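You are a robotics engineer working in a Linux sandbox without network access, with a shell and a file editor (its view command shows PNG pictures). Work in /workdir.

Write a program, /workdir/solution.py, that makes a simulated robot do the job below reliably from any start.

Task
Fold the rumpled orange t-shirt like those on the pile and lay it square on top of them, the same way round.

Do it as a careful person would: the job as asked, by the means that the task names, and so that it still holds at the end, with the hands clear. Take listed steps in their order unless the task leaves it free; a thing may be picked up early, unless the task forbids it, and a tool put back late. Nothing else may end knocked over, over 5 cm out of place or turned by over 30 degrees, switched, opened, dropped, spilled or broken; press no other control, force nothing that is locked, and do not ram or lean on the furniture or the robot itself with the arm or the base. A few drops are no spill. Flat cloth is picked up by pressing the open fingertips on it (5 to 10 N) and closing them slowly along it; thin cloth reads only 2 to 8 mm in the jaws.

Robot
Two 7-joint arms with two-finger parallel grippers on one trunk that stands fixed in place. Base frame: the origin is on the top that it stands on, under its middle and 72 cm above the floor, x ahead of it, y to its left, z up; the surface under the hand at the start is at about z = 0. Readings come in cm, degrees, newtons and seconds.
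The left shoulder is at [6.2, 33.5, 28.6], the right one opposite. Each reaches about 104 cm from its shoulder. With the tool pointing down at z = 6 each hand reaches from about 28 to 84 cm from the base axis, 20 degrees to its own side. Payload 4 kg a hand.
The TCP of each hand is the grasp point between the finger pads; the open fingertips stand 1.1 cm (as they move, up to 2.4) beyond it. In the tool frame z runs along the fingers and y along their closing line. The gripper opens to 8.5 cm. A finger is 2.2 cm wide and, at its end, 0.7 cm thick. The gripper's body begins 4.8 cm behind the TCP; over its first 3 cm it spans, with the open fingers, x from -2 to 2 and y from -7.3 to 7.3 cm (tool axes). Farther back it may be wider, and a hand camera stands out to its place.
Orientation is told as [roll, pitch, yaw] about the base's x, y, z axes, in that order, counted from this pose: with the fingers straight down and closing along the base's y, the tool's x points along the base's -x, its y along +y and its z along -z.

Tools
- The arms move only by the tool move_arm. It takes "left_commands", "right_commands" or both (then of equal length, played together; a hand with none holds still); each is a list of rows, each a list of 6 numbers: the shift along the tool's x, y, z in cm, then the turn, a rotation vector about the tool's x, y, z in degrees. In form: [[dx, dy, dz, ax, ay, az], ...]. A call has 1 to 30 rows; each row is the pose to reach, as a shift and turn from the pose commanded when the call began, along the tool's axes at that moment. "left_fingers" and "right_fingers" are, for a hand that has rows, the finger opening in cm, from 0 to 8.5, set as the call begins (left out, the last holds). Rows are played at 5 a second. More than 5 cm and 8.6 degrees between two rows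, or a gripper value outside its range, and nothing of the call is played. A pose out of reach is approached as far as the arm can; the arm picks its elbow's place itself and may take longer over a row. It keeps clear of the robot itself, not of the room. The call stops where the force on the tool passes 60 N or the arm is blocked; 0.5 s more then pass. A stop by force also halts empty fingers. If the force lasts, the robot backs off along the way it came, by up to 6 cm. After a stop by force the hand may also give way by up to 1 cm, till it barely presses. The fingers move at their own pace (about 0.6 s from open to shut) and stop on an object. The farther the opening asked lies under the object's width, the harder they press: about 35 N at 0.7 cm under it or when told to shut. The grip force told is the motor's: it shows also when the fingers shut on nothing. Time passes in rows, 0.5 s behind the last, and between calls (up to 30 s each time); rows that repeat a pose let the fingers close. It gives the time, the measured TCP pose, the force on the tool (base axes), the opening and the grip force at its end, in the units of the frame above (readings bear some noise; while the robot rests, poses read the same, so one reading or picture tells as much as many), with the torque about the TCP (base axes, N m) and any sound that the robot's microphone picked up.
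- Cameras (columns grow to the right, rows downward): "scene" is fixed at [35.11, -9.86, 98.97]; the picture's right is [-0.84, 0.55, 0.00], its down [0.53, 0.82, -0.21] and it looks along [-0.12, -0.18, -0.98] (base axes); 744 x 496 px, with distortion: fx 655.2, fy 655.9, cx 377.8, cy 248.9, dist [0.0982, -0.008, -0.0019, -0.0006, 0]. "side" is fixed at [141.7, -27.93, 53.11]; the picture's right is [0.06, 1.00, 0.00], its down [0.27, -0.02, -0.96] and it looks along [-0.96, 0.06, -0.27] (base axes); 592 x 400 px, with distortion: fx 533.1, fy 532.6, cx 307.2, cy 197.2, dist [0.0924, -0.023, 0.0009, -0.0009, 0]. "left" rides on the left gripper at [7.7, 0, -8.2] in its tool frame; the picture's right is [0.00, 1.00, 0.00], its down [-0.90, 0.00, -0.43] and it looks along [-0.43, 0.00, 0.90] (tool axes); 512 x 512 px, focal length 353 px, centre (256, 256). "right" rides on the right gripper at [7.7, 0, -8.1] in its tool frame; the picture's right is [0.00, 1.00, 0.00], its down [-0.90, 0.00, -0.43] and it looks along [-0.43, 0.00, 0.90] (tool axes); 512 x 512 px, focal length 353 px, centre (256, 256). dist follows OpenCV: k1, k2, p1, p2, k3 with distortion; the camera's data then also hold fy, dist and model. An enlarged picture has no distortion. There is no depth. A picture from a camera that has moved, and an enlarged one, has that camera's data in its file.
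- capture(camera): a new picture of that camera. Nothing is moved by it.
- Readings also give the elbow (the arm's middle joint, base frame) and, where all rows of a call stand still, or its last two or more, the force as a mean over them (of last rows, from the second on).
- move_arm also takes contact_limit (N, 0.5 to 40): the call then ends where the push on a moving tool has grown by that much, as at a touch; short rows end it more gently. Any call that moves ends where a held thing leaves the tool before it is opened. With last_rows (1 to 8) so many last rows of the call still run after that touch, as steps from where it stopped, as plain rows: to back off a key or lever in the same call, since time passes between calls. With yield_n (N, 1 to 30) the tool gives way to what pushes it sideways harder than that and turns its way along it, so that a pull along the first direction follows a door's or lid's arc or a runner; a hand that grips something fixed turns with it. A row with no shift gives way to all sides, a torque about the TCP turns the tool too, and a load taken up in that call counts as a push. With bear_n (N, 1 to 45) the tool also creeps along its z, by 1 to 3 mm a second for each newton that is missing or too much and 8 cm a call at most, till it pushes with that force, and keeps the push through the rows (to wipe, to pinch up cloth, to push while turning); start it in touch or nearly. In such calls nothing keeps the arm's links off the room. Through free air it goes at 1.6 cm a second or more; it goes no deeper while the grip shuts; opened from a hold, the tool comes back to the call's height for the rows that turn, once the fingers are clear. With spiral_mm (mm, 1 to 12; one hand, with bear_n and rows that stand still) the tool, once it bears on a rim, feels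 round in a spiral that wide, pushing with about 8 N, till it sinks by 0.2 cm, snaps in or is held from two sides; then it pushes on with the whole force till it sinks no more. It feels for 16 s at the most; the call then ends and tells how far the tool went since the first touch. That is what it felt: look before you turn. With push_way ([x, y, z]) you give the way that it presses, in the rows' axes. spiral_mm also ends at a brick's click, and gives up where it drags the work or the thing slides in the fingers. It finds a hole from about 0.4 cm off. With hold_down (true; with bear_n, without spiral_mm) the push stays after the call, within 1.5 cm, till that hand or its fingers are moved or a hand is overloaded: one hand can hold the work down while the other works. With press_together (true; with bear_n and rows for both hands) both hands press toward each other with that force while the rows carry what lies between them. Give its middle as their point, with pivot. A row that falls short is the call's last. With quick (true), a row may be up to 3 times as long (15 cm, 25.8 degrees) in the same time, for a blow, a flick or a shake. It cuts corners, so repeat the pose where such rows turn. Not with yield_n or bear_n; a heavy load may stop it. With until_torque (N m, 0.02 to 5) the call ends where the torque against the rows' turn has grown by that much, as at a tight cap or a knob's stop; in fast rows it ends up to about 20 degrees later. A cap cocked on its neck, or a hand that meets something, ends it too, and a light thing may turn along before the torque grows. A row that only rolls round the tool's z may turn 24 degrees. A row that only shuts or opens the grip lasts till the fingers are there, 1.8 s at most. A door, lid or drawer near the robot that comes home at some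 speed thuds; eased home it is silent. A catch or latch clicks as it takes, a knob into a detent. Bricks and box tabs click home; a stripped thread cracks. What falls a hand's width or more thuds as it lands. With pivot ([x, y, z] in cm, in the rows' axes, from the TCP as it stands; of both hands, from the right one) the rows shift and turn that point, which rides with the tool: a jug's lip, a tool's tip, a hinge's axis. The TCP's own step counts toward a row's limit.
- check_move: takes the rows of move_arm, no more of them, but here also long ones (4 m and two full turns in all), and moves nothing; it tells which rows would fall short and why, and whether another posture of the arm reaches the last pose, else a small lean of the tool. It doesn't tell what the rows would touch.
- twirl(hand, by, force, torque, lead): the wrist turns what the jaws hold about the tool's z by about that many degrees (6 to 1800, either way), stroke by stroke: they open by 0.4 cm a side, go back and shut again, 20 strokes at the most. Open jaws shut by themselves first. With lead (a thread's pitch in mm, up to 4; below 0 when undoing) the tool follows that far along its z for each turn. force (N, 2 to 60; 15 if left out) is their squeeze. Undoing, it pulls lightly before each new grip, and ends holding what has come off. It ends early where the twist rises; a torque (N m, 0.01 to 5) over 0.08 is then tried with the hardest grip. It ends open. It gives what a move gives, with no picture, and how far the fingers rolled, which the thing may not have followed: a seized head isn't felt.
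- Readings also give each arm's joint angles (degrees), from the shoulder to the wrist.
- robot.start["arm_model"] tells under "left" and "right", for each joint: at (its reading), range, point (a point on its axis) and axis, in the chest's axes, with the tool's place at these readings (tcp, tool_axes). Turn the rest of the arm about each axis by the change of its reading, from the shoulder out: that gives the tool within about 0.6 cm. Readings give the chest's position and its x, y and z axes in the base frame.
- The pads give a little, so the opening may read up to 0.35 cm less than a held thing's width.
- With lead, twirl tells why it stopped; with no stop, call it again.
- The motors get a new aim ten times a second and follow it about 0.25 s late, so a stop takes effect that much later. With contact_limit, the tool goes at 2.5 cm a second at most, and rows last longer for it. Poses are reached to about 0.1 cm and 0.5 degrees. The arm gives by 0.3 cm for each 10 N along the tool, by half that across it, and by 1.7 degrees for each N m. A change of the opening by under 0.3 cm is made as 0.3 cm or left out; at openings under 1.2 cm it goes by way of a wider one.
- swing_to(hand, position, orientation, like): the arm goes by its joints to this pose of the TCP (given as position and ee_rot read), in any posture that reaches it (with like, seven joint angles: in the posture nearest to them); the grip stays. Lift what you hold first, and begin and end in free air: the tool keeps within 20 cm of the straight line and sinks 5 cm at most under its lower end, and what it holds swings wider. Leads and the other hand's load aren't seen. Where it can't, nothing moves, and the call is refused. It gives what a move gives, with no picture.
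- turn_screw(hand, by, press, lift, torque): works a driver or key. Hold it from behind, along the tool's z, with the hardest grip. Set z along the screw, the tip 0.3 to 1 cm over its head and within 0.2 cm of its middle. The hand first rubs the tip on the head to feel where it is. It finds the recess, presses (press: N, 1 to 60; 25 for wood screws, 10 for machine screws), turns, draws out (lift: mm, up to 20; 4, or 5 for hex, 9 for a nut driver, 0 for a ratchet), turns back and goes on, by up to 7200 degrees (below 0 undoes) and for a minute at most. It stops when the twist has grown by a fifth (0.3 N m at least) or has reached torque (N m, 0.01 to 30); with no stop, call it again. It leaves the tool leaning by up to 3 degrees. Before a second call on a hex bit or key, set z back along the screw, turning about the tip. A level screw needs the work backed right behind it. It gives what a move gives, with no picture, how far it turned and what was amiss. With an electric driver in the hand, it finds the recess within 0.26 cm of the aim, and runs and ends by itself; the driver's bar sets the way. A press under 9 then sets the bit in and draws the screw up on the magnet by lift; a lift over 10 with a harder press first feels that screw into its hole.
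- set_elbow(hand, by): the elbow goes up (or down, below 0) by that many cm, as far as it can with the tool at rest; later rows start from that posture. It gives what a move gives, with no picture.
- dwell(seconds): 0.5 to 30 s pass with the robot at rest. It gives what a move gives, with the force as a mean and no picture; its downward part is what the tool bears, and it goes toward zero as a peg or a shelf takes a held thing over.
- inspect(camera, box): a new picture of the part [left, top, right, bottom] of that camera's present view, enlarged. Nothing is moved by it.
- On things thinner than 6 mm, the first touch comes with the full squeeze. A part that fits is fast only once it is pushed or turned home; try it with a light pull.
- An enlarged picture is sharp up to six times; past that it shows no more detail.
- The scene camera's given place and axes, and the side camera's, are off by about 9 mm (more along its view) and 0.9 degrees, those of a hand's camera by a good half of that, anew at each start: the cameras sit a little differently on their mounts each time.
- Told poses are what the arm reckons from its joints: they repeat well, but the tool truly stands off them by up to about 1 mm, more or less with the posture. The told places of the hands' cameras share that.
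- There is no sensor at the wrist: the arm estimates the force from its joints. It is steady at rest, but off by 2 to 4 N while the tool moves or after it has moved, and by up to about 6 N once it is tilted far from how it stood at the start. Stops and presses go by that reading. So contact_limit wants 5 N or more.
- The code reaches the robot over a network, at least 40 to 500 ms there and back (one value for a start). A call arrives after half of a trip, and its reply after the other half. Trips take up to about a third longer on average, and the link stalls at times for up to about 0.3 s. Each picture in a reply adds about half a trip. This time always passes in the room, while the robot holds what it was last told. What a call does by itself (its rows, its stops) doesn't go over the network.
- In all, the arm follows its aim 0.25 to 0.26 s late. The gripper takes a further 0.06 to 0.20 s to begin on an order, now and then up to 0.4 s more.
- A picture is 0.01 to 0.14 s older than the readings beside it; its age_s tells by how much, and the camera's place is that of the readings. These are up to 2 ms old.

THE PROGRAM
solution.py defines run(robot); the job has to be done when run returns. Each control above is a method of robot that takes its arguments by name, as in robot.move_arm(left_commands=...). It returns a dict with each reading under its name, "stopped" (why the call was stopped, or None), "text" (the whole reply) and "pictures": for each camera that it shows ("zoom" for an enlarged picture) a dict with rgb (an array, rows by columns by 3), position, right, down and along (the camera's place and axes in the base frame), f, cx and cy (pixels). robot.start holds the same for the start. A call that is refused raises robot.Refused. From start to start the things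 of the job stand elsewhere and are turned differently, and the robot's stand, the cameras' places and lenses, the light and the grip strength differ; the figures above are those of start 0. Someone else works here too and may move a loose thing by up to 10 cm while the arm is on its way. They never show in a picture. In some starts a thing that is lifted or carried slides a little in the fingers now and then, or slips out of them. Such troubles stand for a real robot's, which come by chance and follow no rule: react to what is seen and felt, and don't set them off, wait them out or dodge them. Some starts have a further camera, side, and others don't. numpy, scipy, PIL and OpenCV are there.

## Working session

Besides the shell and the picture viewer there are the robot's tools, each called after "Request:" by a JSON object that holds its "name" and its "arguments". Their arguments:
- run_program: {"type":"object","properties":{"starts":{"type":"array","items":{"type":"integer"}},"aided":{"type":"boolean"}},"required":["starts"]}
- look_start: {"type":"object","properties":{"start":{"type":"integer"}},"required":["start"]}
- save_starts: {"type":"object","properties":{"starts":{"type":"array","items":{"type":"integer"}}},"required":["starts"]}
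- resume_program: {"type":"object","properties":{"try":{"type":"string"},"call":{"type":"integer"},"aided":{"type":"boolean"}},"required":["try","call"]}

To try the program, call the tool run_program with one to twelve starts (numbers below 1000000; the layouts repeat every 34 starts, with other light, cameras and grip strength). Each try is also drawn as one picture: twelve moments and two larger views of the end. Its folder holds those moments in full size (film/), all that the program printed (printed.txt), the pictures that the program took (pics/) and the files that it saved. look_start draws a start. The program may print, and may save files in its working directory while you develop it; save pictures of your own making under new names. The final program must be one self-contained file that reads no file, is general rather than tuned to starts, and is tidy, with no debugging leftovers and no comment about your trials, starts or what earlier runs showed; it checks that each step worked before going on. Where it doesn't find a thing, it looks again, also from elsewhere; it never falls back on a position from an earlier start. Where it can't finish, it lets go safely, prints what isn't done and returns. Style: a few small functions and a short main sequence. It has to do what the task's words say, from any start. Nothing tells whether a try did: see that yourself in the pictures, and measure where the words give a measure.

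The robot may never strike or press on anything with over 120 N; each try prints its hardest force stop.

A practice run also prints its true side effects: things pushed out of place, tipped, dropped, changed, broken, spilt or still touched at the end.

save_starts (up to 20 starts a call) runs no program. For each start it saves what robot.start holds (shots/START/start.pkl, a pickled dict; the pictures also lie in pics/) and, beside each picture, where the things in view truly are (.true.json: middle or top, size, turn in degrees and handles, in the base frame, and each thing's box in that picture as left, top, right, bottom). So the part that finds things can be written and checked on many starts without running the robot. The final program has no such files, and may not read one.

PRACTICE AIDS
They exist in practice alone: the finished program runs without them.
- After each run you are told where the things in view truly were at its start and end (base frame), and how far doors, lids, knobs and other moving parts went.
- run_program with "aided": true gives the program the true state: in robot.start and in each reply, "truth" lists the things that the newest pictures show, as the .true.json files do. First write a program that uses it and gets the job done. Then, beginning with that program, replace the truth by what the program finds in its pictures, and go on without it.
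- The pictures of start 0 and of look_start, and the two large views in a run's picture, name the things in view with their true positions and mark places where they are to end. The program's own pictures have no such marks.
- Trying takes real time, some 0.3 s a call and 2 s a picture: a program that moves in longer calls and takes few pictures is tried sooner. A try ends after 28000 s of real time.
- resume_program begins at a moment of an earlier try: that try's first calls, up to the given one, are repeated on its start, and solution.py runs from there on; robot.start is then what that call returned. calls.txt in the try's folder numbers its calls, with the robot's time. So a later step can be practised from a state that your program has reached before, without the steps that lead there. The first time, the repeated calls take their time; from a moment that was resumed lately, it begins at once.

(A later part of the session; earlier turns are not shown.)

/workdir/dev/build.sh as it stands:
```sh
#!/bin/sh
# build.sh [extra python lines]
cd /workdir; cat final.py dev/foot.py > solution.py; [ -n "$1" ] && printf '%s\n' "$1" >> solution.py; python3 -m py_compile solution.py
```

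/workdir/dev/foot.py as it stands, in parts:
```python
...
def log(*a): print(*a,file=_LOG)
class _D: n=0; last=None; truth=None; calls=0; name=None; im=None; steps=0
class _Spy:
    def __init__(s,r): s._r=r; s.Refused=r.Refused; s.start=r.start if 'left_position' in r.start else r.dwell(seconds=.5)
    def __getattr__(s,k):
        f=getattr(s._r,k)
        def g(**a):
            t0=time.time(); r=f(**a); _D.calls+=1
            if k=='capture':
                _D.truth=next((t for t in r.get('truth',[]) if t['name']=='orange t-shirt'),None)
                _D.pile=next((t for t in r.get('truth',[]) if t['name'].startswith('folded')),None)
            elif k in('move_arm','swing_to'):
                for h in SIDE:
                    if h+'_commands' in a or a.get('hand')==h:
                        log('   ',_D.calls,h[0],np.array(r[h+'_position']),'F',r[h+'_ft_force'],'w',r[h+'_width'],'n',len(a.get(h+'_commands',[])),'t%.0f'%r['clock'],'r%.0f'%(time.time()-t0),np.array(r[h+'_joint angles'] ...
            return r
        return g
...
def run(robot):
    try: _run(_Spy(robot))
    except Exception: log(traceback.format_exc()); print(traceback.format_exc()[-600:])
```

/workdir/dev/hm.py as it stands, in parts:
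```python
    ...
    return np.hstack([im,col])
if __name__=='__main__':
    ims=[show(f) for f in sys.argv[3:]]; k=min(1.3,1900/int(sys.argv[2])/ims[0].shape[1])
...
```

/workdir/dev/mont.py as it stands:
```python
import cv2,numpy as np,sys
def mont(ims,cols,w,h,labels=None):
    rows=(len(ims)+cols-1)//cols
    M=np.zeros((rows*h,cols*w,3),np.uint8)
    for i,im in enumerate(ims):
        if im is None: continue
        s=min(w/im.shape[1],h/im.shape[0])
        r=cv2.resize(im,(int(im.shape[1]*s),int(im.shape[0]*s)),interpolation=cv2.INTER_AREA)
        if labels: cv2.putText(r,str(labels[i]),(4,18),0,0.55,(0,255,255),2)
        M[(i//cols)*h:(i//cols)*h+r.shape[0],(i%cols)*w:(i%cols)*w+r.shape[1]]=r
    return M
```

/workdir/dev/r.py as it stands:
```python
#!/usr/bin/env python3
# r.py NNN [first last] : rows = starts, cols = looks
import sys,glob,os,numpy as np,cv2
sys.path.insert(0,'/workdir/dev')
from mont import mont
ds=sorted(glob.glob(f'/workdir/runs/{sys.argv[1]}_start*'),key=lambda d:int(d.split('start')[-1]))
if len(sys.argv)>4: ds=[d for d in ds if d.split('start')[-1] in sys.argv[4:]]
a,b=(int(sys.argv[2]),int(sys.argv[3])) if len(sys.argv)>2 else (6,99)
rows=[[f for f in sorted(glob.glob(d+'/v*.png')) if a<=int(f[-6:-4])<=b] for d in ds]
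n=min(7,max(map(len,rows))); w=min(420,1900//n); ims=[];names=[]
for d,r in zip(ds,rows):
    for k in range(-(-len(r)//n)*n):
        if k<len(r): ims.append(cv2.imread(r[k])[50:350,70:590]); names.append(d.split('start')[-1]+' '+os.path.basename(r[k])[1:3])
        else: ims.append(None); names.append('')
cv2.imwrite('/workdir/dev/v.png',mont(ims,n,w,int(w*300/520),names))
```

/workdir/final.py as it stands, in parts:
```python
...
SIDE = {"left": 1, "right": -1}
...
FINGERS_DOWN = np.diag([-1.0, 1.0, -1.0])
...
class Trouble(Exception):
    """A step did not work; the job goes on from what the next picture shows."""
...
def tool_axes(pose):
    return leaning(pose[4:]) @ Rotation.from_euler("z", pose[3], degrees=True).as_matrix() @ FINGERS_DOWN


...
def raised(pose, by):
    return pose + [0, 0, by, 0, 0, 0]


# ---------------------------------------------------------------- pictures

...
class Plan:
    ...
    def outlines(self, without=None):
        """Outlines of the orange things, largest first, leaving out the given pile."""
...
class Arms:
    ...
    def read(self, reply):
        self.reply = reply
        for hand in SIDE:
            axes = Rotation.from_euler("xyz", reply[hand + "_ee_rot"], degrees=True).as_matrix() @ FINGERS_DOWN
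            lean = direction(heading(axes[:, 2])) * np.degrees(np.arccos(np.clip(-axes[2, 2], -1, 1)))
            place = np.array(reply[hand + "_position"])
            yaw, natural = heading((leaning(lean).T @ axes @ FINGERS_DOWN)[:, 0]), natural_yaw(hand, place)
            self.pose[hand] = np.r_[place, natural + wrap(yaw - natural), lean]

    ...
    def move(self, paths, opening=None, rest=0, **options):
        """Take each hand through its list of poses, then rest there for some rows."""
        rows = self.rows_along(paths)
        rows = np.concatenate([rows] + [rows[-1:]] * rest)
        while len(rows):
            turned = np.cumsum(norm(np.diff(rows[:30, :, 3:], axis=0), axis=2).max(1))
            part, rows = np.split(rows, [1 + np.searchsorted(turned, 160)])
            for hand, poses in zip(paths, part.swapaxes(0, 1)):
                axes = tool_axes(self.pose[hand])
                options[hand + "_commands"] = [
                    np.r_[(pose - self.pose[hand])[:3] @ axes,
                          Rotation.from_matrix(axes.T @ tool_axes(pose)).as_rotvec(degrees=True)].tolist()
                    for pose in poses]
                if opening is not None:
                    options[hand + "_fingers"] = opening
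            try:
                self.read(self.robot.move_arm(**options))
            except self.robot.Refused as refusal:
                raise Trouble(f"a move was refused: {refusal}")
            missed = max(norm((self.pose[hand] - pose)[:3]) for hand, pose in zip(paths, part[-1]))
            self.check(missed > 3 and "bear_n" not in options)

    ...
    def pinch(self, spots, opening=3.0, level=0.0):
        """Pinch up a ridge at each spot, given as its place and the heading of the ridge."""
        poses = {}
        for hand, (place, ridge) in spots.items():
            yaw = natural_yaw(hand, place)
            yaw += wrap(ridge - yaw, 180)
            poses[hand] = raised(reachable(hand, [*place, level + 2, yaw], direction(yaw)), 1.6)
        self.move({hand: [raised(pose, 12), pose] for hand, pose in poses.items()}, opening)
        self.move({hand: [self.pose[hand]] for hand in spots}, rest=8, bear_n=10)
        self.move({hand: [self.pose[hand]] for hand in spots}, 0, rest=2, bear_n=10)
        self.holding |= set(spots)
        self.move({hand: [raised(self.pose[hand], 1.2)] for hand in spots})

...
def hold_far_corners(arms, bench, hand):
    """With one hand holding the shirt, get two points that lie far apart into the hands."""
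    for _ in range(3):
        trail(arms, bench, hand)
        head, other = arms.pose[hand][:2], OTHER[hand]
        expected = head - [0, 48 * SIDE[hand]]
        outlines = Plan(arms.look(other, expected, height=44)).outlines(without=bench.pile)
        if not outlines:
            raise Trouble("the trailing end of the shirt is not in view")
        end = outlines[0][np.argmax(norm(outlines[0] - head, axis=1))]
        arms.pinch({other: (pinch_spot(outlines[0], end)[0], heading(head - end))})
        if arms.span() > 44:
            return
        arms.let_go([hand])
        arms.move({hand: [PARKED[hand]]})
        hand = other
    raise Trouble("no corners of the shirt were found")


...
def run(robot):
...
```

```bash
cd /workdir; cat dev/kin.py | head -40; cat > dev/mock.py <<'E'
import sys,pickle,os; sys.path.insert(0,'/workdir')
import final as F
from final import *
np.set_printoptions(precision=1,suppress=True,linewidth=200)
class Mock:
    class Refused(Exception): pass
    def __init__(s):
        s.p={'left':np.array([45.,25,35]),'right':np.array([45.,-25,35])}; s.R={h:tool_axes(np.array([0,0,0,180,0,0.])) for h in SIDE}; s.w={h:8.5 for h in SIDE}; s.t=0; s.start=s.rep(); s.pic=None; s.v=False
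    def rep(s):
        r={'stopped':None,'clock':s.t}
        for h in SIDE: r[h+'_position']=s.p[h].tolist(); r[h+'_ee_rot']=Rotation.from_matrix(s.R[h]@FINGERS_DOWN).as_euler('xyz',degrees=True); r[h+'_width']=max(s.w[h],.7); r[h+'_joint angles']=[0]*7; r[h+'_ft_force']=[0,0,0]
        return r
    def swing_to(s,hand,position,**k): s.p[hand]=np.array(position,float); s.R[hand]=tool_axes(np.array([0,0,0,180,0,0.])); return s.rep()
    def move_arm(s,**a):
        for h in SIDE:
            if h+'_commands' in a:
                c=np.array([[0]*6]+a[h+'_commands'],float); assert 2<=len(c)<=31
                Rs=Rotation.from_rotvec(c[:,3:],degrees=True); assert norm(np.diff(c[:,:3],axis=0),axis=1).max()<=5; assert np.degrees((Rs[:-1].inv()*Rs[1:]).magnitude()).max()<=8.6
                lean=max(np.degrees(np.arccos(-(s.R[h]@R.as_matrix())[2,2].clip(-1,1))) for R in Rs)
                s.p[h]=s.p[h]+s.R[h]@c[-1,:3]; s.R[h]=s.R[h]@Rs[-1].as_matrix(); s.w[h]=a.get(h+'_fingers',s.w[h])
                if s.v: print('  ',h[0],s.p[h],len(c)-1,'maxlean %.0f'%lean)
        s.t+=len(c)/5+1; return s.rep()
    def capture(s,camera): return {'pictures':{camera:s.pic.pop(0) if len(s.pic)>1 else s.pic[0]}}
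if __name__=='__main__':
    import time
    L=lambda n: pickle.load(open(f'runs/010_start1/{n}.pkl','rb'))[0]
    m=Mock(); m.v=len(sys.argv)>1; m.pic=[L('a_pile')]*5+[L(n) for n in 'b_heap c_tail d_diag e_flat f_one g_two a_pile i_end'.split()]
    F.MAX_STEPS=4; t=time.time(); run(m); print(m.t,time.time()-t)
E
python3 dev/mock.py v
```

```text
import numpy as np,pickle
from scipy.spatial.transform import Rotation as Rot
from lib0 import ori
def rod(a,t):
    K=np.array([[0,-a[2],a[1]],[a[2],0,-a[0]],[-a[1],a[0],0]])
    return np.eye(3)+np.sin(t)*K+(1-np.cos(t))*K@K
class Arm:
    def __init__(s,start,h):
        m=start['arm_model'][h]; s.at=np.array(m['at']); s.lim=np.array(m['range']); c=np.array(start['chest position'])
        s.pt=np.array(m['point'])+c; s.ax=np.array(m['axis']); s.ax/=np.linalg.norm(s.ax,axis=1)[:,None]
        s.tcp=np.array(m['tcp'])+c; s.R=np.array(m['tool_axes']).T
    def fk(s,q):
        R=np.eye(3);t=np.zeros(3);P=[];A=[]
        for i in range(7):
            p=R@s.pt[i]+t;a=R@s.ax[i];P.append(p);A.append(a)
            Q=rod(a,np.radians(q[i]-s.at[i]));R=Q@R;t=Q@(t-p)+p
        return R@s.tcp+t,R@s.R,np.array(P),np.array(A)
    def ik(s,p,R,q,pref=None,n=80):
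        q=np.array(q,float)
        for _ in range(n):
            x,Rx,P,A=s.fk(q)
            e=np.r_[p-x,30*Rot.from_matrix(R@Rx.T).as_rotvec()]
            J=np.r_[np.cross(A,x-P).T,30*A.T]
            Ji=J.T@np.linalg.inv(J@J.T+4*np.eye(6))
            d=Ji@e
            if pref is not None and _<n-15: d+=(np.eye(7)-Ji@J)@(np.radians(pref-q)*np.array([.1,0,.3,0,.3,0,0]))
            d*=min(1,0.3/np.abs(d).max())
            q=np.clip(q+np.degrees(d),s.lim[:,0],s.lim[:,1])
        return q,np.linalg.norm(e)
   l [33.3 12.1 47.3] 11 maxlean 26
   r [ 30. -64.  42.] 11 maxlean 0
   l [25.8 18.5 47.3] 6 maxlean 26
   r [ 30. -64.  42.] 6 maxlean 0
   l [26.3 36.7 47.3] 6 maxlean 27
   r [ 30. -64.  42.] 6 maxlean 0
   l [26.3 30.3 47.3] 22 maxlean 27
   r [ 30. -64.  42.] 22 maxlean 0
   l [26.3 30.  47.3] 2 maxlean 27
   r [ 30. -64.  42.] 2 maxlean 0
   l [23.5 33.3 47.3] 12 maxlean 27
   r [ 30. -64.  42.] 12 maxlean 0
   l [32.9  1.4 47.3] 9 maxlean 25
   r [ 30. -64.  42.] 9 maxlean 0
   l [ 26.5 -10.3  47.3] 4 maxlean 25
   r [ 30. -64.  42.] 4 maxlean 0
   r [ 30. -64.  42.] 1 maxlean 0
   l [41.8 24.1  3.6] 14 maxlean 25
   l [41.8 24.1  3.6] 9 maxlean 0
   l [41.8 24.1  3.6] 3 maxlean 0
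   l [41.8 24.1  4.8] 1 maxlean 0
   l [33.1  4.2 32.5] 30 maxlean 42
   l [33.1 27.8 14. ] 8 maxlean 0
   r [ 30.  -21.6  33.3] 12 maxlean 25
   r [ 48.7 -26.2   3.6] 16 maxlean 25
   r [ 48.7 -26.2   3.6] 9 maxlean 0
   r [ 48.7 -26.2   3.6] 3 maxlean 0
   r [ 48.7 -26.2   4.8] 1 maxlean 0
   l [48.1 30.2  4. ] 26 maxlean 1
   r [ 48.1 -28.2   4. ] 26 maxlean 0
   l [48.1 30.2  4. ] 3 maxlean 0
   l [48.1 30.2 16. ] 3 maxlean 0
   l [30.8  3.6 47.3] 11 maxlean 26
   r [ 48.1 -28.2   4. ] 3 maxlean 0
   r [ 48.1 -28.2  16. ] 3 maxlean 0
   r [ 30. -64.  42.] 11 maxlean 0
   l [21.   6.5  3.6] 11 maxlean 26
   l [21.   6.5  3.6] 9 maxlean 0
   l [21.   6.5  3.6] 3 maxlean 0
   l [21.   6.5  4.8] 1 maxlean 0
   l [33.1 -7.6 41.8] 30 maxlean 42
   l [33.1 27.8 14. ] 12 maxlean 0
   r [ 30.  -21.6  33.3] 12 maxlean 26
   r [ 46.8 -26.4   3.6] 16 maxlean 26
   r [ 46.8 -26.4   3.6] 9 maxlean 0
   r [ 46.8 -26.4   3.6] 3 maxlean 0
   r [ 46.8 -26.4   4.8] 1 maxlean 0
   l [48.1 29.9  4. ] 26 maxlean 1
   r [ 48.1 -28.2   4. ] 26 maxlean 0
   l [48.1 29.9  4. ] 3 maxlean 0
   l [48.1 29.9 16. ] 3 maxlean 0
   l [30.8  3.5 47.3] 11 maxlean 26
   r [ 48.1 -28.2   4. ] 3 maxlean 0
   r [ 48.1 -28.2  16. ] 3 maxlean 0
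   l [30. 62. 42.] 14 maxlean 26
   r [ 27.6 -27.1   3.6] 19 maxlean 8
   r [ 27.6 -27.1   3.6] 9 maxlean 8
   r [ 27.6 -27.1   3.6] 3 maxlean 8
   r [ 27.6 -27.1   4.8] 1 maxlean 8
   r [33.1 -8.7 37.2] 30 maxlean 31
   r [ 33.1 -38.2  14. ] 10 maxlean 0
   l [30.5 12.  33.3] 13 maxlean 26
   l [20.  -3.4  3.6] 9 maxlean 26
   l [20.  -3.4  3.6] 9 maxlean 0
   l [20.  -3.4  3.6] 3 maxlean 0
   l [20.  -3.4  4.8] 1 maxlean 0
   r [ 33.1 -38.2  14. ] 3 maxlean 0
   r [ 33.1 -38.2  26. ] 3 maxlean 0
   r [ 30. -64.  42.] 18 maxlean 0
   l [33.1  7.2 30.2] 30 maxlean 42
   l [33.1 27.8 14. ] 7 maxlean 0
   r [ 30.  -21.6  33.3] 12 maxlean 26
   r [16.9 47.7  3.6] 20 maxlean 42
   r [16.9 47.7  3.6] 9 maxlean 41
   r [16.9 47.7  3.6] 3 maxlean 41
   r [16.9 47.7  4.8] 1 maxlean 41
   l [33.1 27.8 14. ] 3 maxlean 0
   l [33.1 27.8 26. ] 3 maxlean 0
   l [30. 62. 42.] 18 maxlean 0
   r [ 33.1 -23.4  25.6] 30 maxlean 45
   r [ 33.1 -38.2  14. ] 5 maxlean 0
   l [30.5 12.  33.3] 13 maxlean 25
   l [18.7 47.3  3.6] 21 maxlean 25
   l [18.7 47.3  3.6] 9 maxlean 18
   l [18.7 47.3  3.6] 3 maxlean 18
   l [18.7 47.3  4.8] 1 maxlean 18
   l [48.1 60.5  4. ] 25 maxlean 18
   r [ 48.1 -28.2   4. ] 25 maxlean 0
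   l [48.1 60.5  4. ] 3 maxlean 18
   l [48.1 60.5 16. ] 3 maxlean 18
   l [30.1 18.  47.3] 17 maxlean 25
   r [ 48.1 -28.2   4. ] 3 maxlean 0
   r [ 48.1 -28.2  16. ] 3 maxlean 0
   r [ 30. -64.  42.] 17 maxlean 0
   l [15.6 47.4  3.6] 14 maxlean 25
   l [15.6 47.4  3.6] 9 maxlean 20
   l [15.6 47.4  3.6] 3 maxlean 20
   l [15.6 47.4  4.8] 1 maxlean 20
   l [ 32.4 -25.3  56.7] 30 maxlean 36
   l [33.1 27.8 14. ] 20 maxlean 42
   r [ 30.  -21.6  33.3] 12 maxlean 26
   r [16.9 47.7  3.6] 20 maxlean 42
   r [16.9 47.7  3.6] 9 maxlean 41
   r [16.9 47.7  3.6] 3 maxlean 41
   r [16.9 47.7  4.8] 1 maxlean 41
   l [33.1 27.8 14. ] 3 maxlean 0
   l [33.1 27.8 26. ] 3 maxlean 0
   l [30. 62. 42.] 18 maxlean 0
   r [ 33.1 -23.4  25.6] 30 maxlean 45
   r [ 33.1 -38.2  14. ] 5 maxlean 0
   l [30.5 12.  33.3] 13 maxlean 26
   l [18.7 47.3  3.6] 21 maxlean 26
   l [18.7 47.3  3.6] 9 maxlean 18
   l [18.7 47.3  3.6] 3 maxlean 18
   l [18.7 47.3  4.8] 1 maxlean 18
   l [48.1 60.5  4. ] 25 maxlean 18
   r [ 48.1 -28.2   4. ] 25 maxlean 0
   l [48.1 60.5  4. ] 3 maxlean 18
   l [48.1 60.5 16. ] 3 maxlean 18
   l [30.1 18.  47.3] 17 maxlean 26
   r [ 48.1 -28.2   4. ] 3 maxlean 0
   r [ 48.1 -28.2  16. ] 3 maxlean 0
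Trying again: the shirt does not fall open.
   l [30.1 18.  47.3] 3 maxlean 26
   r [ 48.1 -28.2  16. ] 3 maxlean 0
   l [30.1 18.  59.3] 3 maxlean 26
   r [ 48.1 -28.2  28. ] 3 maxlean 0
   l [32.9  1.4 47.3] 18 maxlean 26
   r [ 30. -64.  42.] 18 maxlean 0
   l [24.8 39.  47.3] 11 maxlean 26
   r [ 30. -64.  42.] 11 maxlean 0
   l [30. 62. 42.] 6 maxlean 14
   r [29.5 47.6  3.6] 30 maxlean 38
   r [29.5 47.6  3.6] 9 maxlean 36
   r [29.5 47.6  3.6] 3 maxlean 36
   r [29.5 47.6  4.8] 1 maxlean 36
   r [ 33.1 -17.6  30.2] 30 maxlean 41
   r [ 33.1 -38.2  14. ] 7 maxlean 0
   l [30.5 12.  33.3] 13 maxlean 26
   l [18.7 47.3  3.6] 21 maxlean 26
   l [18.7 47.3  3.6] 9 maxlean 18
   l [18.7 47.3  3.6] 3 maxlean 18
   l [18.7 47.3  4.8] 1 maxlean 18
   l [48.1 60.5  4. ] 25 maxlean 18
   r [ 48.1 -28.2   4. ] 25 maxlean 0
   l [48.1 60.5  4. ] 3 maxlean 18
   l [48.1 60.5 16. ] 3 maxlean 18
   l [30.1 18.  47.3] 17 maxlean 26
   r [ 48.1 -28.2   4. ] 3 maxlean 0
   r [ 48.1 -28.2  16. ] 3 maxlean 0
   r [ 30. -64.  42.] 17 maxlean 0
   l [15.6 47.4  3.6] 14 maxlean 26
   l [15.6 47.4  3.6] 9 maxlean 20
   l [15.6 47.4  3.6] 3 maxlean 20
   l [15.6 47.4  4.8] 1 maxlean 20
   l [ 32.4 -25.3  56.7] 30 maxlean 36
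   l [33.1 27.8 14. ] 20 maxlean 42
   r [ 30.  -21.6  33.3] 12 maxlean 26
   r [16.9 47.7  3.6] 20 maxlean 42
   r [16.9 47.7  3.6] 9 maxlean 41
   r [16.9 47.7  3.6] 3 maxlean 41
   r [16.9 47.7  4.8] 1 maxlean 41
   l [33.1 27.8 14. ] 3 maxlean 0
   l [33.1 27.8 26. ] 3 maxlean 0
   l [30. 62. 42.] 18 maxlean 0
   r [ 33.1 -23.4  25.6] 30 maxlean 45
   r [ 33.1 -38.2  14. ] 5 maxlean 0
   l [30.5 12.  33.3] 13 maxlean 26
   l [18.7 47.3  3.6] 21 maxlean 26
   l [18.7 47.3  3.6] 9 maxlean 18
   l [18.7 47.3  3.6] 3 maxlean 18
   l [18.7 47.3  4.8] 1 maxlean 18
   l [48.1 60.5  4. ] 25 maxlean 18
   r [ 48.1 -28.2   4. ] 25 maxlean 0
   l [48.1 60.5  4. ] 3 maxlean 18
   l [48.1 60.5 16. ] 3 maxlean 18
   l [30.1 18.  47.3] 17 maxlean 26
   r [ 48.1 -28.2   4. ] 3 maxlean 0
   r [ 48.1 -28.2  16. ] 3 maxlean 0
   r [ 30. -64.  42.] 17 maxlean 0
   l [15.6 47.4  3.6] 14 maxlean 26
   l [15.6 47.4  3.6] 9 maxlean 20
   l [15.6 47.4  3.6] 3 maxlean 20
   l [15.6 47.4  4.8] 1 maxlean 20
   l [ 32.4 -25.3  56.7] 30 maxlean 36
   l [33.1 27.8 14. ] 20 maxlean 42
   r [ 30.  -21.6  33.3] 12 maxlean 26
   r [16.9 47.7  3.6] 20 maxlean 42
   r [16.9 47.7  3.6] 9 maxlean 41
   r [16.9 47.7  3.6] 3 maxlean 41
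   r [16.9 47.7  4.8] 1 maxlean 41
   l [33.1 27.8 14. ] 3 maxlean 0
   l [33.1 27.8 26. ] 3 maxlean 0
   l [30. 62. 42.] 18 maxlean 0
   r [ 33.1 -23.4  25.6] 30 maxlean 45
   r [ 33.1 -38.2  14. ] 5 maxlean 0
   l [30.5 12.  33.3] 13 maxlean 26
   l [18.7 47.3  3.6] 21 maxlean 26
   l [18.7 47.3  3.6] 9 maxlean 18
   l [18.7 47.3  3.6] 3 maxlean 18
   l [18.7 47.3  4.8] 1 maxlean 18
   l [48.1 60.5  4. ] 25 maxlean 18
   r [ 48.1 -28.2   4. ] 25 maxlean 0
   l [48.1 60.5  4. ] 3 maxlean 18
   l [48.1 60.5 16. ] 3 maxlean 18
   l [30.1 18.  47.3] 17 maxlean 26
   r [ 48.1 -28.2   4. ] 3 maxlean 0
   r [ 48.1 -28.2  16. ] 3 maxlean 0
   r [ 30. -64.  42.] 17 maxlean 0
   l [15.6 47.4  3.6] 14 maxlean 26
   l [15.6 47.4  3.6] 9 maxlean 20
   l [15.6 47.4  3.6] 3 maxlean 20
   l [15.6 47.4  4.8] 1 maxlean 20
   l [ 32.4 -25.3  56.7] 30 maxlean 36
   l [33.1 27.8 14. ] 20 maxlean 42
   r [ 30.  -21.6  33.3] 12 maxlean 26
   r [16.9 47.7  3.6] 20 maxlean 42
   r [16.9 47.7  3.6] 9 maxlean 41
   r [16.9 47.7  3.6] 3 maxlean 41
   r [16.9 47.7  4.8] 1 maxlean 41
   l [33.1 27.8 14. ] 3 maxlean 0
   l [33.1 27.8 26. ] 3 maxlean 0
   l [30. 62. 42.] 18 maxlean 0
   r [ 33.1 -23.4  25.6] 30 maxlean 45
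   r [ 33.1 -38.2  14. ] 5 maxlean 0
   l [30.5 12.  33.3] 13 maxlean 26
   l [18.7 47.3  3.6] 21 maxlean 26
   l [18.7 47.3  3.6] 9 maxlean 18
   l [18.7 47.3  3.6] 3 maxlean 18
   l [18.7 47.3  4.8] 1 maxlean 18
   l [48.1 60.5  4. ] 25 maxlean 18
   r [ 48.1 -28.2   4. ] 25 maxlean 0
   l [48.1 60.5  4. ] 3 maxlean 18
   l [48.1 60.5 16. ] 3 maxlean 18
   l [30.1 18.  47.3] 17 maxlean 25
   r [ 48.1 -28.2   4. ] 3 maxlean 0
   r [ 48.1 -28.2  16. ] 3 maxlean 0
Trying again: the shirt does not fall open.
   l [30.1 18.  47.3] 3 maxlean 25
   r [ 48.1 -28.2  16. ] 3 maxlean 0
   l [30.1 18.  59.3] 3 maxlean 25
   r [ 48.1 -28.2  28. ] 3 maxlean 0
   l [32.9  1.4 47.3] 18 maxlean 25
   r [ 30. -64.  42.] 18 maxlean 0
   l [24.8 39.  47.3] 11 maxlean 25
   r [ 30. -64.  42.] 11 maxlean 0
   l [30. 62. 42.] 6 maxlean 14
   r [29.5 47.6  3.6] 30 maxlean 38
   r [29.5 47.6  3.6] 9 maxlean 36
   r [29.5 47.6  3.6] 3 maxlean 36
   r [29.5 47.6  4.8] 1 maxlean 36
   r [ 33.1 -17.6  30.2] 30 maxlean 41
   r [ 33.1 -38.2  14. ] 7 maxlean 0
   l [30.5 12.  33.3] 13 maxlean 26
   l [18.7 47.3  3.6] 21 maxlean 26
   l [18.7 47.3  3.6] 9 maxlean 18
   l [18.7 47.3  3.6] 3 maxlean 18
   l [18.7 47.3  4.8] 1 maxlean 18
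   l [48.1 60.5  4. ] 25 maxlean 18
   r [ 48.1 -28.2   4. ] 25 maxlean 0
   l [48.1 60.5  4. ] 3 maxlean 18
   l [48.1 60.5 16. ] 3 maxlean 18
   l [30.1 18.  47.3] 17 maxlean 25
   r [ 48.1 -28.2   4. ] 3 maxlean 0
   r [ 48.1 -28.2  16. ] 3 maxlean 0
   r [ 30. -64.  42.] 17 maxlean 0
   l [15.6 47.4  3.6] 14 maxlean 25
   l [15.6 47.4  3.6] 9 maxlean 20
   l [15.6 47.4  3.6] 3 maxlean 20
   l [15.6 47.4  4.8] 1 maxlean 20
   l [ 32.4 -25.3  56.7] 30 maxlean 36
   l [33.1 27.8 14. ] 20 maxlean 42
   r [ 30.  -21.6  33.3] 12 maxlean 26
   r [16.9 47.7  3.6] 20 maxlean 42
   r [16.9 47.7  3.6] 9 maxlean 41
   r [16.9 47.7  3.6] 3 maxlean 41
   r [16.9 47.7  4.8] 1 maxlean 41
   l [33.1 27.8 14. ] 3 maxlean 0
   l [33.1 27.8 26. ] 3 maxlean 0
   l [30. 62. 42.] 18 maxlean 0
   r [ 33.1 -23.4  25.6] 30 maxlean 45
   r [ 33.1 -38.2  14. ] 5 maxlean 0
   l [30.5 12.  33.3] 13 maxlean 25
   l [18.7 47.3  3.6] 21 maxlean 25
   l [18.7 47.3  3.6] 9 maxlean 18
   l [18.7 47.3  3.6] 3 maxlean 18
   l [18.7 47.3  4.8] 1 maxlean 18
   l [48.1 60.5  4. ] 25 maxlean 18
   r [ 48.1 -28.2   4. ] 25 maxlean 0
   l [48.1 60.5  4. ] 3 maxlean 18
   l [48.1 60.5 16. ] 3 maxlean 18
   l [30.1 18.  47.3] 17 maxlean 25
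   r [ 48.1 -28.2   4. ] 3 maxlean 0
   r [ 48.1 -28.2  16. ] 3 maxlean 0
   r [ 30. -64.  42.] 17 maxlean 0
   l [15.6 47.4  3.6] 14 maxlean 25
   l [15.6 47.4  3.6] 9 maxlean 20
   l [15.6 47.4  3.6] 3 maxlean 20
   l [15.6 47.4  4.8] 1 maxlean 20
   l [ 32.4 -25.3  56.7] 30 maxlean 36
   l [33.1 27.8 14. ] 20 maxlean 42
   r [ 30.  -21.6  33.3] 12 maxlean 26
   r [16.9 47.7  3.6] 20 maxlean 42
   r [16.9 47.7  3.6] 9 maxlean 41
   r [16.9 47.7  3.6] 3 maxlean 41
   r [16.9 47.7  4.8] 1 maxlean 41
   l [33.1 27.8 14. ] 3 maxlean 0
   l [33.1 27.8 26. ] 3 maxlean 0
   l [30. 62. 42.] 18 maxlean 0
   r [ 33.1 -23.4  25.6] 30 maxlean 45
   r [ 33.1 -38.2  14. ] 5 maxlean 0
   l [30.5 12.  33.3] 13 maxlean 25
   l [18.7 47.3  3.6] 21 maxlean 25
   l [18.7 47.3  3.6] 9 maxlean 18
   l [18.7 47.3  3.6] 3 maxlean 18
   l [18.7 47.3  4.8] 1 maxlean 18
   l [48.1 60.5  4. ] 25 maxlean 18
   r [ 48.1 -28.2   4. ] 25 maxlean 0
   l [48.1 60.5  4. ] 3 maxlean 18
   l [48.1 60.5 16. ] 3 maxlean 18
   l [30.1 18.  47.3] 17 maxlean 25
   r [ 48.1 -28.2   4. ] 3 maxlean 0
   r [ 48.1 -28.2  16. ] 3 maxlean 0
   r [ 30. -64.  42.] 17 maxlean 0
   l [15.6 47.4  3.6] 14 maxlean 25
   l [15.6 47.4  3.6] 9 maxlean 20
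   l [15.6 47.4  3.6] 3 maxlean 20
   l [15.6 47.4  4.8] 1 maxlean 20
   l [ 32.4 -25.3  56.7] 30 maxlean 36
   l [33.1 27.8 14. ] 20 maxlean 42
   r [ 30.  -21.6  33.3] 12 maxlean 26
   r [16.9 47.7  3.6] 20 maxlean 42
   r [16.9 47.7  3.6] 9 maxlean 41
   r [16.9 47.7  3.6] 3 maxlean 41
   r [16.9 47.7  4.8] 1 maxlean 41
   l [33.1 27.8 14. ] 3 maxlean 0
   l [33.1 27.8 26. ] 3 maxlean 0
   l [30. 62. 42.] 18 maxlean 0
   r [ 33.1 -23.4  25.6] 30 maxlean 45
   r [ 33.1 -38.2  14. ] 5 maxlean 0
   l [30.5 12.  33.3] 13 maxlean 25
   l [18.7 47.3  3.6] 21 maxlean 25
   l [18.7 47.3  3.6] 9 maxlean 18
   l [18.7 47.3  3.6] 3 maxlean 18
   l [18.7 47.3  4.8] 1 maxlean 18
   l [48.1 60.5  4. ] 25 maxlean 18
   r [ 48.1 -28.2   4. ] 25 maxlean 0
   l [48.1 60.5  4. ] 3 maxlean 18
   l [48.1 60.5 16. ] 3 maxlean 18
   l [30.1 18.  47.3] 17 maxlean 25
   r [ 48.1 -28.2   4. ] 3 maxlean 0
   r [ 48.1 -28.2  16. ] 3 maxlean 0
Trying again: the shirt does not fall open.
   l [30.1 18.  47.3] 3 maxlean 25
   r [ 48.1 -28.2  16. ] 3 maxlean 0
   l [30.1 18.  59.3] 3 maxlean 25
   r [ 48.1 -28.2  28. ] 3 maxlean 0
   l [32.9  1.4 47.3] 18 maxlean 25
   r [ 30. -64.  42.] 18 maxlean 0
   l [24.8 39.  47.3] 11 maxlean 25
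   r [ 30. -64.  42.] 11 maxlean 0
   l [30. 62. 42.] 6 maxlean 14
   r [29.5 47.6  3.6] 30 maxlean 38
   r [29.5 47.6  3.6] 9 maxlean 36
   r [29.5 47.6  3.6] 3 maxlean 36
   r [29.5 47.6  4.8] 1 maxlean 36
   r [ 33.1 -17.6  30.2] 30 maxlean 41
   r [ 33.1 -38.2  14. ] 7 maxlean 0
   l [30.5 12.  33.3] 13 maxlean 25
   l [18.7 47.3  3.6] 21 maxlean 25
   l [18.7 47.3  3.6] 9 maxlean 18
   l [18.7 47.3  3.6] 3 maxlean 18
   l [18.7 47.3  4.8] 1 maxlean 18
   l [48.1 60.5  4. ] 25 maxlean 18
   r [ 48.1 -28.2   4. ] 25 maxlean 0
   l [48.1 60.5  4. ] 3 maxlean 18
   l [48.1 60.5 16. ] 3 maxlean 18
   l [30.1 18.  47.3] 17 maxlean 25
   r [ 48.1 -28.2   4. ] 3 maxlean 0
   r [ 48.1 -28.2  16. ] 3 maxlean 0
   r [ 30. -64.  42.] 17 maxlean 0
   l [15.6 47.4  3.6] 14 maxlean 25
   l [15.6 47.4  3.6] 9 maxlean 20
   l [15.6 47.4  3.6] 3 maxlean 20
   l [15.6 47.4  4.8] 1 maxlean 20
   l [ 32.4 -25.3  56.7] 30 maxlean 36
   l [33.1 27.8 14. ] 20 maxlean 42
   r [ 30.  -21.6  33.3] 12 maxlean 26
   r [16.9 47.7  3.6] 20 maxlean 42
   r [16.9 47.7  3.6] 9 maxlean 41
   r [16.9 47.7  3.6] 3 maxlean 41
   r [16.9 47.7  4.8] 1 maxlean 41
   l [33.1 27.8 14. ] 3 maxlean 0
   l [33.1 27.8 26. ] 3 maxlean 0
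   l [30. 62. 42.] 18 maxlean 0
   r [ 33.1 -23.4  25.6] 30 maxlean 45
   r [ 33.1 -38.2  14. ] 5 maxlean 0
   l [30.5 12.  33.3] 13 maxlean 25
   l [18.7 47.3  3.6] 21 maxlean 25
   l [18.7 47.3  3.6] 9 maxlean 18
   l [18.7 47.3  3.6] 3 maxlean 18
   l [18.7 47.3  4.8] 1 maxlean 18
   l [48.1 60.5  4. ] 25 maxlean 18
   r [ 48.1 -28.2   4. ] 25 maxlean 0
   l [48.1 60.5  4. ] 3 maxlean 18
   l [48.1 60.5 16. ] 3 maxlean 18
   l [30.1 18.  47.3] 17 maxlean 25
   r [ 48.1 -28.2   4. ] 3 maxlean 0
   r [ 48.1 -28.2  16. ] 3 maxlean 0
   r [ 30. -64.  42.] 17 maxlean 0
   l [15.6 47.4  3.6] 14 maxlean 25
   l [15.6 47.4  3.6] 9 maxlean 20
   l [15.6 47.4  3.6] 3 maxlean 20
   l [15.6 47.4  4.8] 1 maxlean 20
   l [ 32.4 -25.3  56.7] 30 maxlean 36
   l [33.1 27.8 14. ] 20 maxlean 42
   r [ 30.  -21.6  33.3] 12 maxlean 26
   r [16.9 47.7  3.6] 20 maxlean 42
   r [16.9 47.7  3.6] 9 maxlean 41
   r [16.9 47.7  3.6] 3 maxlean 41
   r [16.9 47.7  4.8] 1 maxlean 41
   l [33.1 27.8 14. ] 3 maxlean 0
   l [33.1 27.8 26. ] 3 maxlean 0
   l [30. 62. 42.] 18 maxlean 0
   r [ 33.1 -23.4  25.6] 30 maxlean 45
   r [ 33.1 -38.2  14. ] 5 maxlean 0
   l [30.5 12.  33.3] 13 maxlean 25
   l [18.7 47.3  3.6] 21 maxlean 25
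   l [18.7 47.3  3.6] 9 maxlean 18
   l [18.7 47.3  3.6] 3 maxlean 18
   l [18.7 47.3  4.8] 1 maxlean 18
   l [48.1 60.5  4. ] 25 maxlean 18
   r [ 48.1 -28.2   4. ] 25 maxlean 0
   l [48.1 60.5  4. ] 3 maxlean 18
   l [48.1 60.5 16. ] 3 maxlean 18
   l [30.1 18.  47.3] 17 maxlean 25
   r [ 48.1 -28.2   4. ] 3 maxlean 0
   r [ 48.1 -28.2  16. ] 3 maxlean 0
   r [ 30. -64.  42.] 17 maxlean 0
   l [15.6 47.4  3.6] 14 maxlean 25
   l [15.6 47.4  3.6] 9 maxlean 20
   l [15.6 47.4  3.6] 3 maxlean 20
   l [15.6 47.4  4.8] 1 maxlean 20
   l [ 32.4 -25.3  56.7] 30 maxlean 36
   l [33.1 27.8 14. ] 20 maxlean 42
   r [ 30.  -21.6  33.3] 12 maxlean 26
   r [16.9 47.7  3.6] 20 maxlean 42
   r [16.9 47.7  3.6] 9 maxlean 41
   r [16.9 47.7  3.6] 3 maxlean 41
   r [16.9 47.7  4.8] 1 maxlean 41
   l [33.1 27.8 14. ] 3 maxlean 0
   l [33.1 27.8 26. ] 3 maxlean 0
   l [30. 62. 42.] 18 maxlean 0
   r [ 33.1 -23.4  25.6] 30 maxlean 45
   r [ 33.1 -38.2  14. ] 5 maxlean 0
   l [30.5 12.  33.3] 13 maxlean 25
   l [18.7 47.3  3.6] 21 maxlean 25
   l [18.7 47.3  3.6] 9 maxlean 18
   l [18.7 47.3  3.6] 3 maxlean 18
   l [18.7 47.3  4.8] 1 maxlean 18
   l [48.1 60.5  4. ] 25 maxlean 18
   r [ 48.1 -28.2   4. ] 25 maxlean 0
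   l [48.1 60.5  4. ] 3 maxlean 18
   l [48.1 60.5 16. ] 3 maxlean 18
   l [30.1 18.  47.3] 17 maxlean 25
   r [ 48.1 -28.2   4. ] 3 maxlean 0
   r [ 48.1 -28.2  16. ] 3 maxlean 0
Trying again: the shirt does not fall open.
   l [30.1 18.  47.3] 3 maxlean 25
   r [ 48.1 -28.2  16. ] 3 maxlean 0
   l [30.1 18.  59.3] 3 maxlean 25
   r [ 48.1 -28.2  28. ] 3 maxlean 0
Not done: the shirt does not lie neatly folded on the pile.
1404.7999999999981 3.649400234222412
```

```bash
cd /workdir; python3 - <<'E'
s=open('final.py').read()
s=s.replace('''        self.move({hand: [raised(pose, 12), pose] for hand, pose in poses.items()}, opening)
''','''        apart = poses.get("left", self.pose["left"])[:2] - poses.get("right", self.pose["right"])[:2]
        if norm(apart) < 13 or apart[1] < -5:
            raise Trouble("the hands would be in each other's way")
        self.move({hand: [raised(pose, 12), pose] for hand, pose in poses.items()}, opening)
''')
s=s.replace('''        if not outlines:
            raise Trouble("the trailing end of the shirt is not in view")
        end = outlines[0][np.argmax(norm(outlines[0] - head, axis=1))]
''','''        end = outlines[0][np.argmax(norm(outlines[0] - head, axis=1))] if outlines else head
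        if not 20 < norm(end - head) < 60:
            raise Trouble("the trailing end of the shirt is not in view")
''')
open('final.py','w').write(s)
f=open('dev/foot.py').read()
f=f.replace("            t0=time.time(); r=f(**a); _D.calls+=1\n","            t0=time.time(); r=f(**a); _D.calls+=1\n            if r.get('clock',0)>_D.limit: raise _Stop()\n").replace("steps=0","limit=380").replace("class _Spy","class _Stop(BaseException): pass\nclass _Spy")
f=f.replace("    except Exception: log(","    except _Stop: print('dev stop')\n    except Exception: log(")
open('dev/foot.py','w').write(f)
E
sed -i "s/\[L('a_pile')\]\*5/[L('a_pile')]*6/; s/'b_heap c_tail/'b_heap b_heap c_tail/" dev/mock.py; python3 dev/mock.py | tail -5; dev/build.sh
```

```text
Trying again: the trailing end of the shirt is not in view.
Trying again: the trailing end of the shirt is not in view.
Trying again: the trailing end of the shirt is not in view.
Not done: the shirt does not lie neatly folded on the pile.
484.60000000000036 1.2518408298492432
```

Request:
{"name": "run_program", "arguments": {"starts": [0,1,5,9,16,20], "aided": true}}

```text
start 0: the program ran to its end; ended at 382 s after 127 calls; force stops 0; side effects: club tee is still touched; picture: runs/014_start0/film.png
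truly, at the start (base frame, cm): orange t-shirt middle [26.2, -14.8, 3.3], its own corners (two of the hem, then the upper outer ends) [[27.3, -9.8, 3.5], [28.9, -11.7, 0.1], [26.7, -18.8, 0.1], [20.3, -4.3, 1.1]], the middle of its top edge [20.0, -16.1, 0.2], 17% lying open; folded orange t-shirt middle [37.0, 32.3, 3.1], turned 91.0 degrees
truly, at the end (base frame, cm): orange t-shirt middle [40.0, -5.0, 0.6], its own corners (two of the hem, then the upper outer ends) [[28.7, -30.3, 0.2], [54.8, -28.4, 0.2], [45.8, 8.5, 0.7], [36.3, 3.8, 0.1]], the middle of its top edge [39.1, 16.2, 0.2], 78% lying open; folded orange t-shirt middle [37.0, 32.3, 3.1], turned 91.0 degrees; folded orange t-shirt middle [36.2, 31.8, 1.0], turned 89.0 degrees
dev stop

start 1: the program ran to its end; ended at 369 s after 202 calls; force stops 0; side effects: none; picture: runs/014_start1/film.png
truly, at the start (base frame, cm): orange t-shirt middle [20.8, -14.1, 3.3], its own corners (two of the hem, then the upper outer ends) [[24.6, -10.6, 3.5], [24.8, -13.1, 0.1], [19.0, -17.7, 0.1], [21.8, -2.1, 1.1]], the middle of its top edge [14.9, -11.7, 0.2], 17% lying open
truly, at the end (base frame, cm): orange t-shirt middle [27.1, 33.0, 5.4], its own corners (two of the hem, then the upper outer ends) [[17.3, 21.6, 3.9], [18.6, 39.3, 5.1], [18.8, 33.4, 4.8], [22.3, 32.3, 4.7]], the middle of its top edge [14.6, 32.5, 3.7], 31% lying open
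Trying again: the shirt is not in view.
Trying again: the shirt is not in view.
Trying again: the shirt is not in view.
Trying again: the shirt is not in view.
Trying again: the shirt is not in view.
Trying again: the shirt is not in view.
Trying again: the shirt is not in view.
Trying again: the shirt is not in view.
Trying again: the shirt is not in view.
Trying again: the shirt is not in view.
Trying again: the shirt is not in view.
Trying again: the shirt is not in view.
Trying again: the shirt is not in view.
Trying again: the shirt is not in view.
Trying again: the shirt is not in view.
Trying again: the shirt is not in view.
Not done: the shirt does not lie neatly folded on the pile.

start 5: the program ran to its end; ended at 191 s after 72 calls; force stops 0; side effects: none; picture: runs/014_start5/film.png
truly, at the start (base frame, cm): orange t-shirt middle [29.7, -14.0, 3.3], its own corners (two of the hem, then the upper outer ends) [[32.2, -9.5, 3.5], [33.2, -11.8, 0.1], [29.0, -18.0, 0.1], [27.1, -2.3, 1.1]], the middle of its top edge [23.4, -13.4, 0.2], 18% lying open
truly, at the end (base frame, cm): orange t-shirt middle [31.6, 28.2, 5.2], its own corners (two of the hem, then the upper outer ends) [[23.0, 17.2, 4.9], [22.5, 34.0, 5.9], [22.8, 28.2, 5.2], [25.3, 22.6, 5.4]], the middle of its top edge [19.7, 29.8, 3.8], 31% lying open; folded orange t-shirt middle [32.0, 27.3, 3.1], turned 91.0 degrees
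The shirt lies folded on the pile.

start 9: the program ran to its end; ended at 382 s after 154 calls; force stops 0; side effects: none; picture: runs/014_start9/film.png
truly, at the start (base frame, cm): orange t-shirt middle [29.5, -25.1, 3.3], its own corners (two of the hem, then the upper outer ends) [[31.9, -20.5, 3.5], [33.0, -22.8, 0.1], [29.0, -29.1, 0.1], [26.6, -13.4, 1.1]], the middle of its top edge [23.2, -24.7, 0.2], 17% lying open; folded orange t-shirt middle [37.0, 22.3, 3.1], turned 91.0 degrees
truly, at the end (base frame, cm): orange t-shirt middle [36.9, 23.0, 5.1], its own corners (two of the hem, then the upper outer ends) [[29.0, 13.0, 4.6], [29.7, 30.1, 5.1], [26.6, 29.9, 4.2], [31.8, 19.5, 4.8]], the middle of its top edge [24.6, 19.3, 3.4], 33% lying open
Trying again: the shirt is not in view.
Trying again: the shirt is not in view.
Trying again: the shirt is not in view.
Trying again: the shirt is not in view.
Trying again: the shirt is not in view.
Trying again: the shirt is not in view.
Trying again: the shirt is not in view.
Trying again: the shirt is not in view.
Trying again: the shirt is not in view.
dev stop

start 16: the program ran to its end; ended at 381 s after 126 calls; force stops 0; side effects: club tee is still touched; picture: runs/014_start16/film.png
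truly, at the start (base frame, cm): orange t-shirt middle [28.4, -14.8, 3.3], its own corners (two of the hem, then the upper outer ends) [[32.6, -11.8, 3.5], [32.5, -14.3, 0.1], [26.2, -18.1, 0.1], [31.0, -3.1, 1.1]], the middle of its top edge [22.9, -11.7, 0.2], 18% lying open
truly, at the end (base frame, cm): orange t-shirt middle [33.2, 13.4, 29.9], its own corners (two of the hem, then the upper outer ends) [[24.7, 13.4, 24.6], [38.8, 17.6, 7.4], [31.2, 10.1, 7.3], [34.0, 15.1, 54.3]], the middle of its top edge [35.8, 13.0, 29.2], 11% lying open; orange motor arm middle [28.9, 56.6, 3.5], turned 90.0 degrees; blue motor arm middle [34.7, 56.6, 3.5], turned 90.0 degrees; blue motor arm middle [23.1, 56.6, 3.5], turned 90.0 degrees; orange motor arm middle [40.5, 56.6, 3.5], turned 90.0 degrees; arm parts board middle [26.8, 56.2, 1.1], turned 90.0 degrees; thumb nut middle [17.5, 62.2, 1.2], turned -90.0 degrees; thumb nut middle [17.5, 58.2, 1.2], turned -90.0 degrees; thumb nut middle [17.5, 54.2, 1.2], turned -90.0 degrees; red spacer middle [12.5, 62.2, 2.1], turned 90.0 degrees; red spacer middle [12.5, 58.2, 2.1], turned 90.0 degrees; thumb nut middle [17.5, 50.2, 1.2], turned -90.0 degrees; red spacer middle [12.5, 54.2, 2.1], turned 90.0 degrees
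Trying again: no corners of the shirt were found.
Trying again: a move ended early: out of reach.
Trying again: a move ended early: out of reach.
dev stop

start 20: the program ran to its end; ended at 254 s after 97 calls; force stops 0; side effects: none; picture: runs/014_start20/film.png
truly, at the start (base frame, cm): orange t-shirt middle [25.2, -29.5, 3.3], its own corners (two of the hem, then the upper outer ends) [[25.9, -24.5, 3.5], [27.7, -26.3, 0.1], [26.0, -33.5, 0.1], [18.5, -19.5, 1.1]], the middle of its top edge [19.1, -31.3, 0.2], 17% lying open; folded orange t-shirt middle [32.0, 17.3, 3.1], turned 91.0 degrees; folded orange t-shirt middle [31.2, 16.8, 1.0], turned 89.0 degrees
truly, at the end (base frame, cm): orange t-shirt middle [31.3, 17.6, 5.4], its own corners (two of the hem, then the upper outer ends) [[22.5, 7.3, 5.1], [22.0, 26.1, 4.5], [24.2, 17.7, 4.8], [26.6, 16.7, 4.8]], the middle of its top edge [19.3, 17.3, 3.2], 31% lying open; folded orange t-shirt middle [31.9, 16.4, 3.1], turned 88.0 degrees
Trying again: no cloth in the right hand.
The shirt lies folded on the pile.
```

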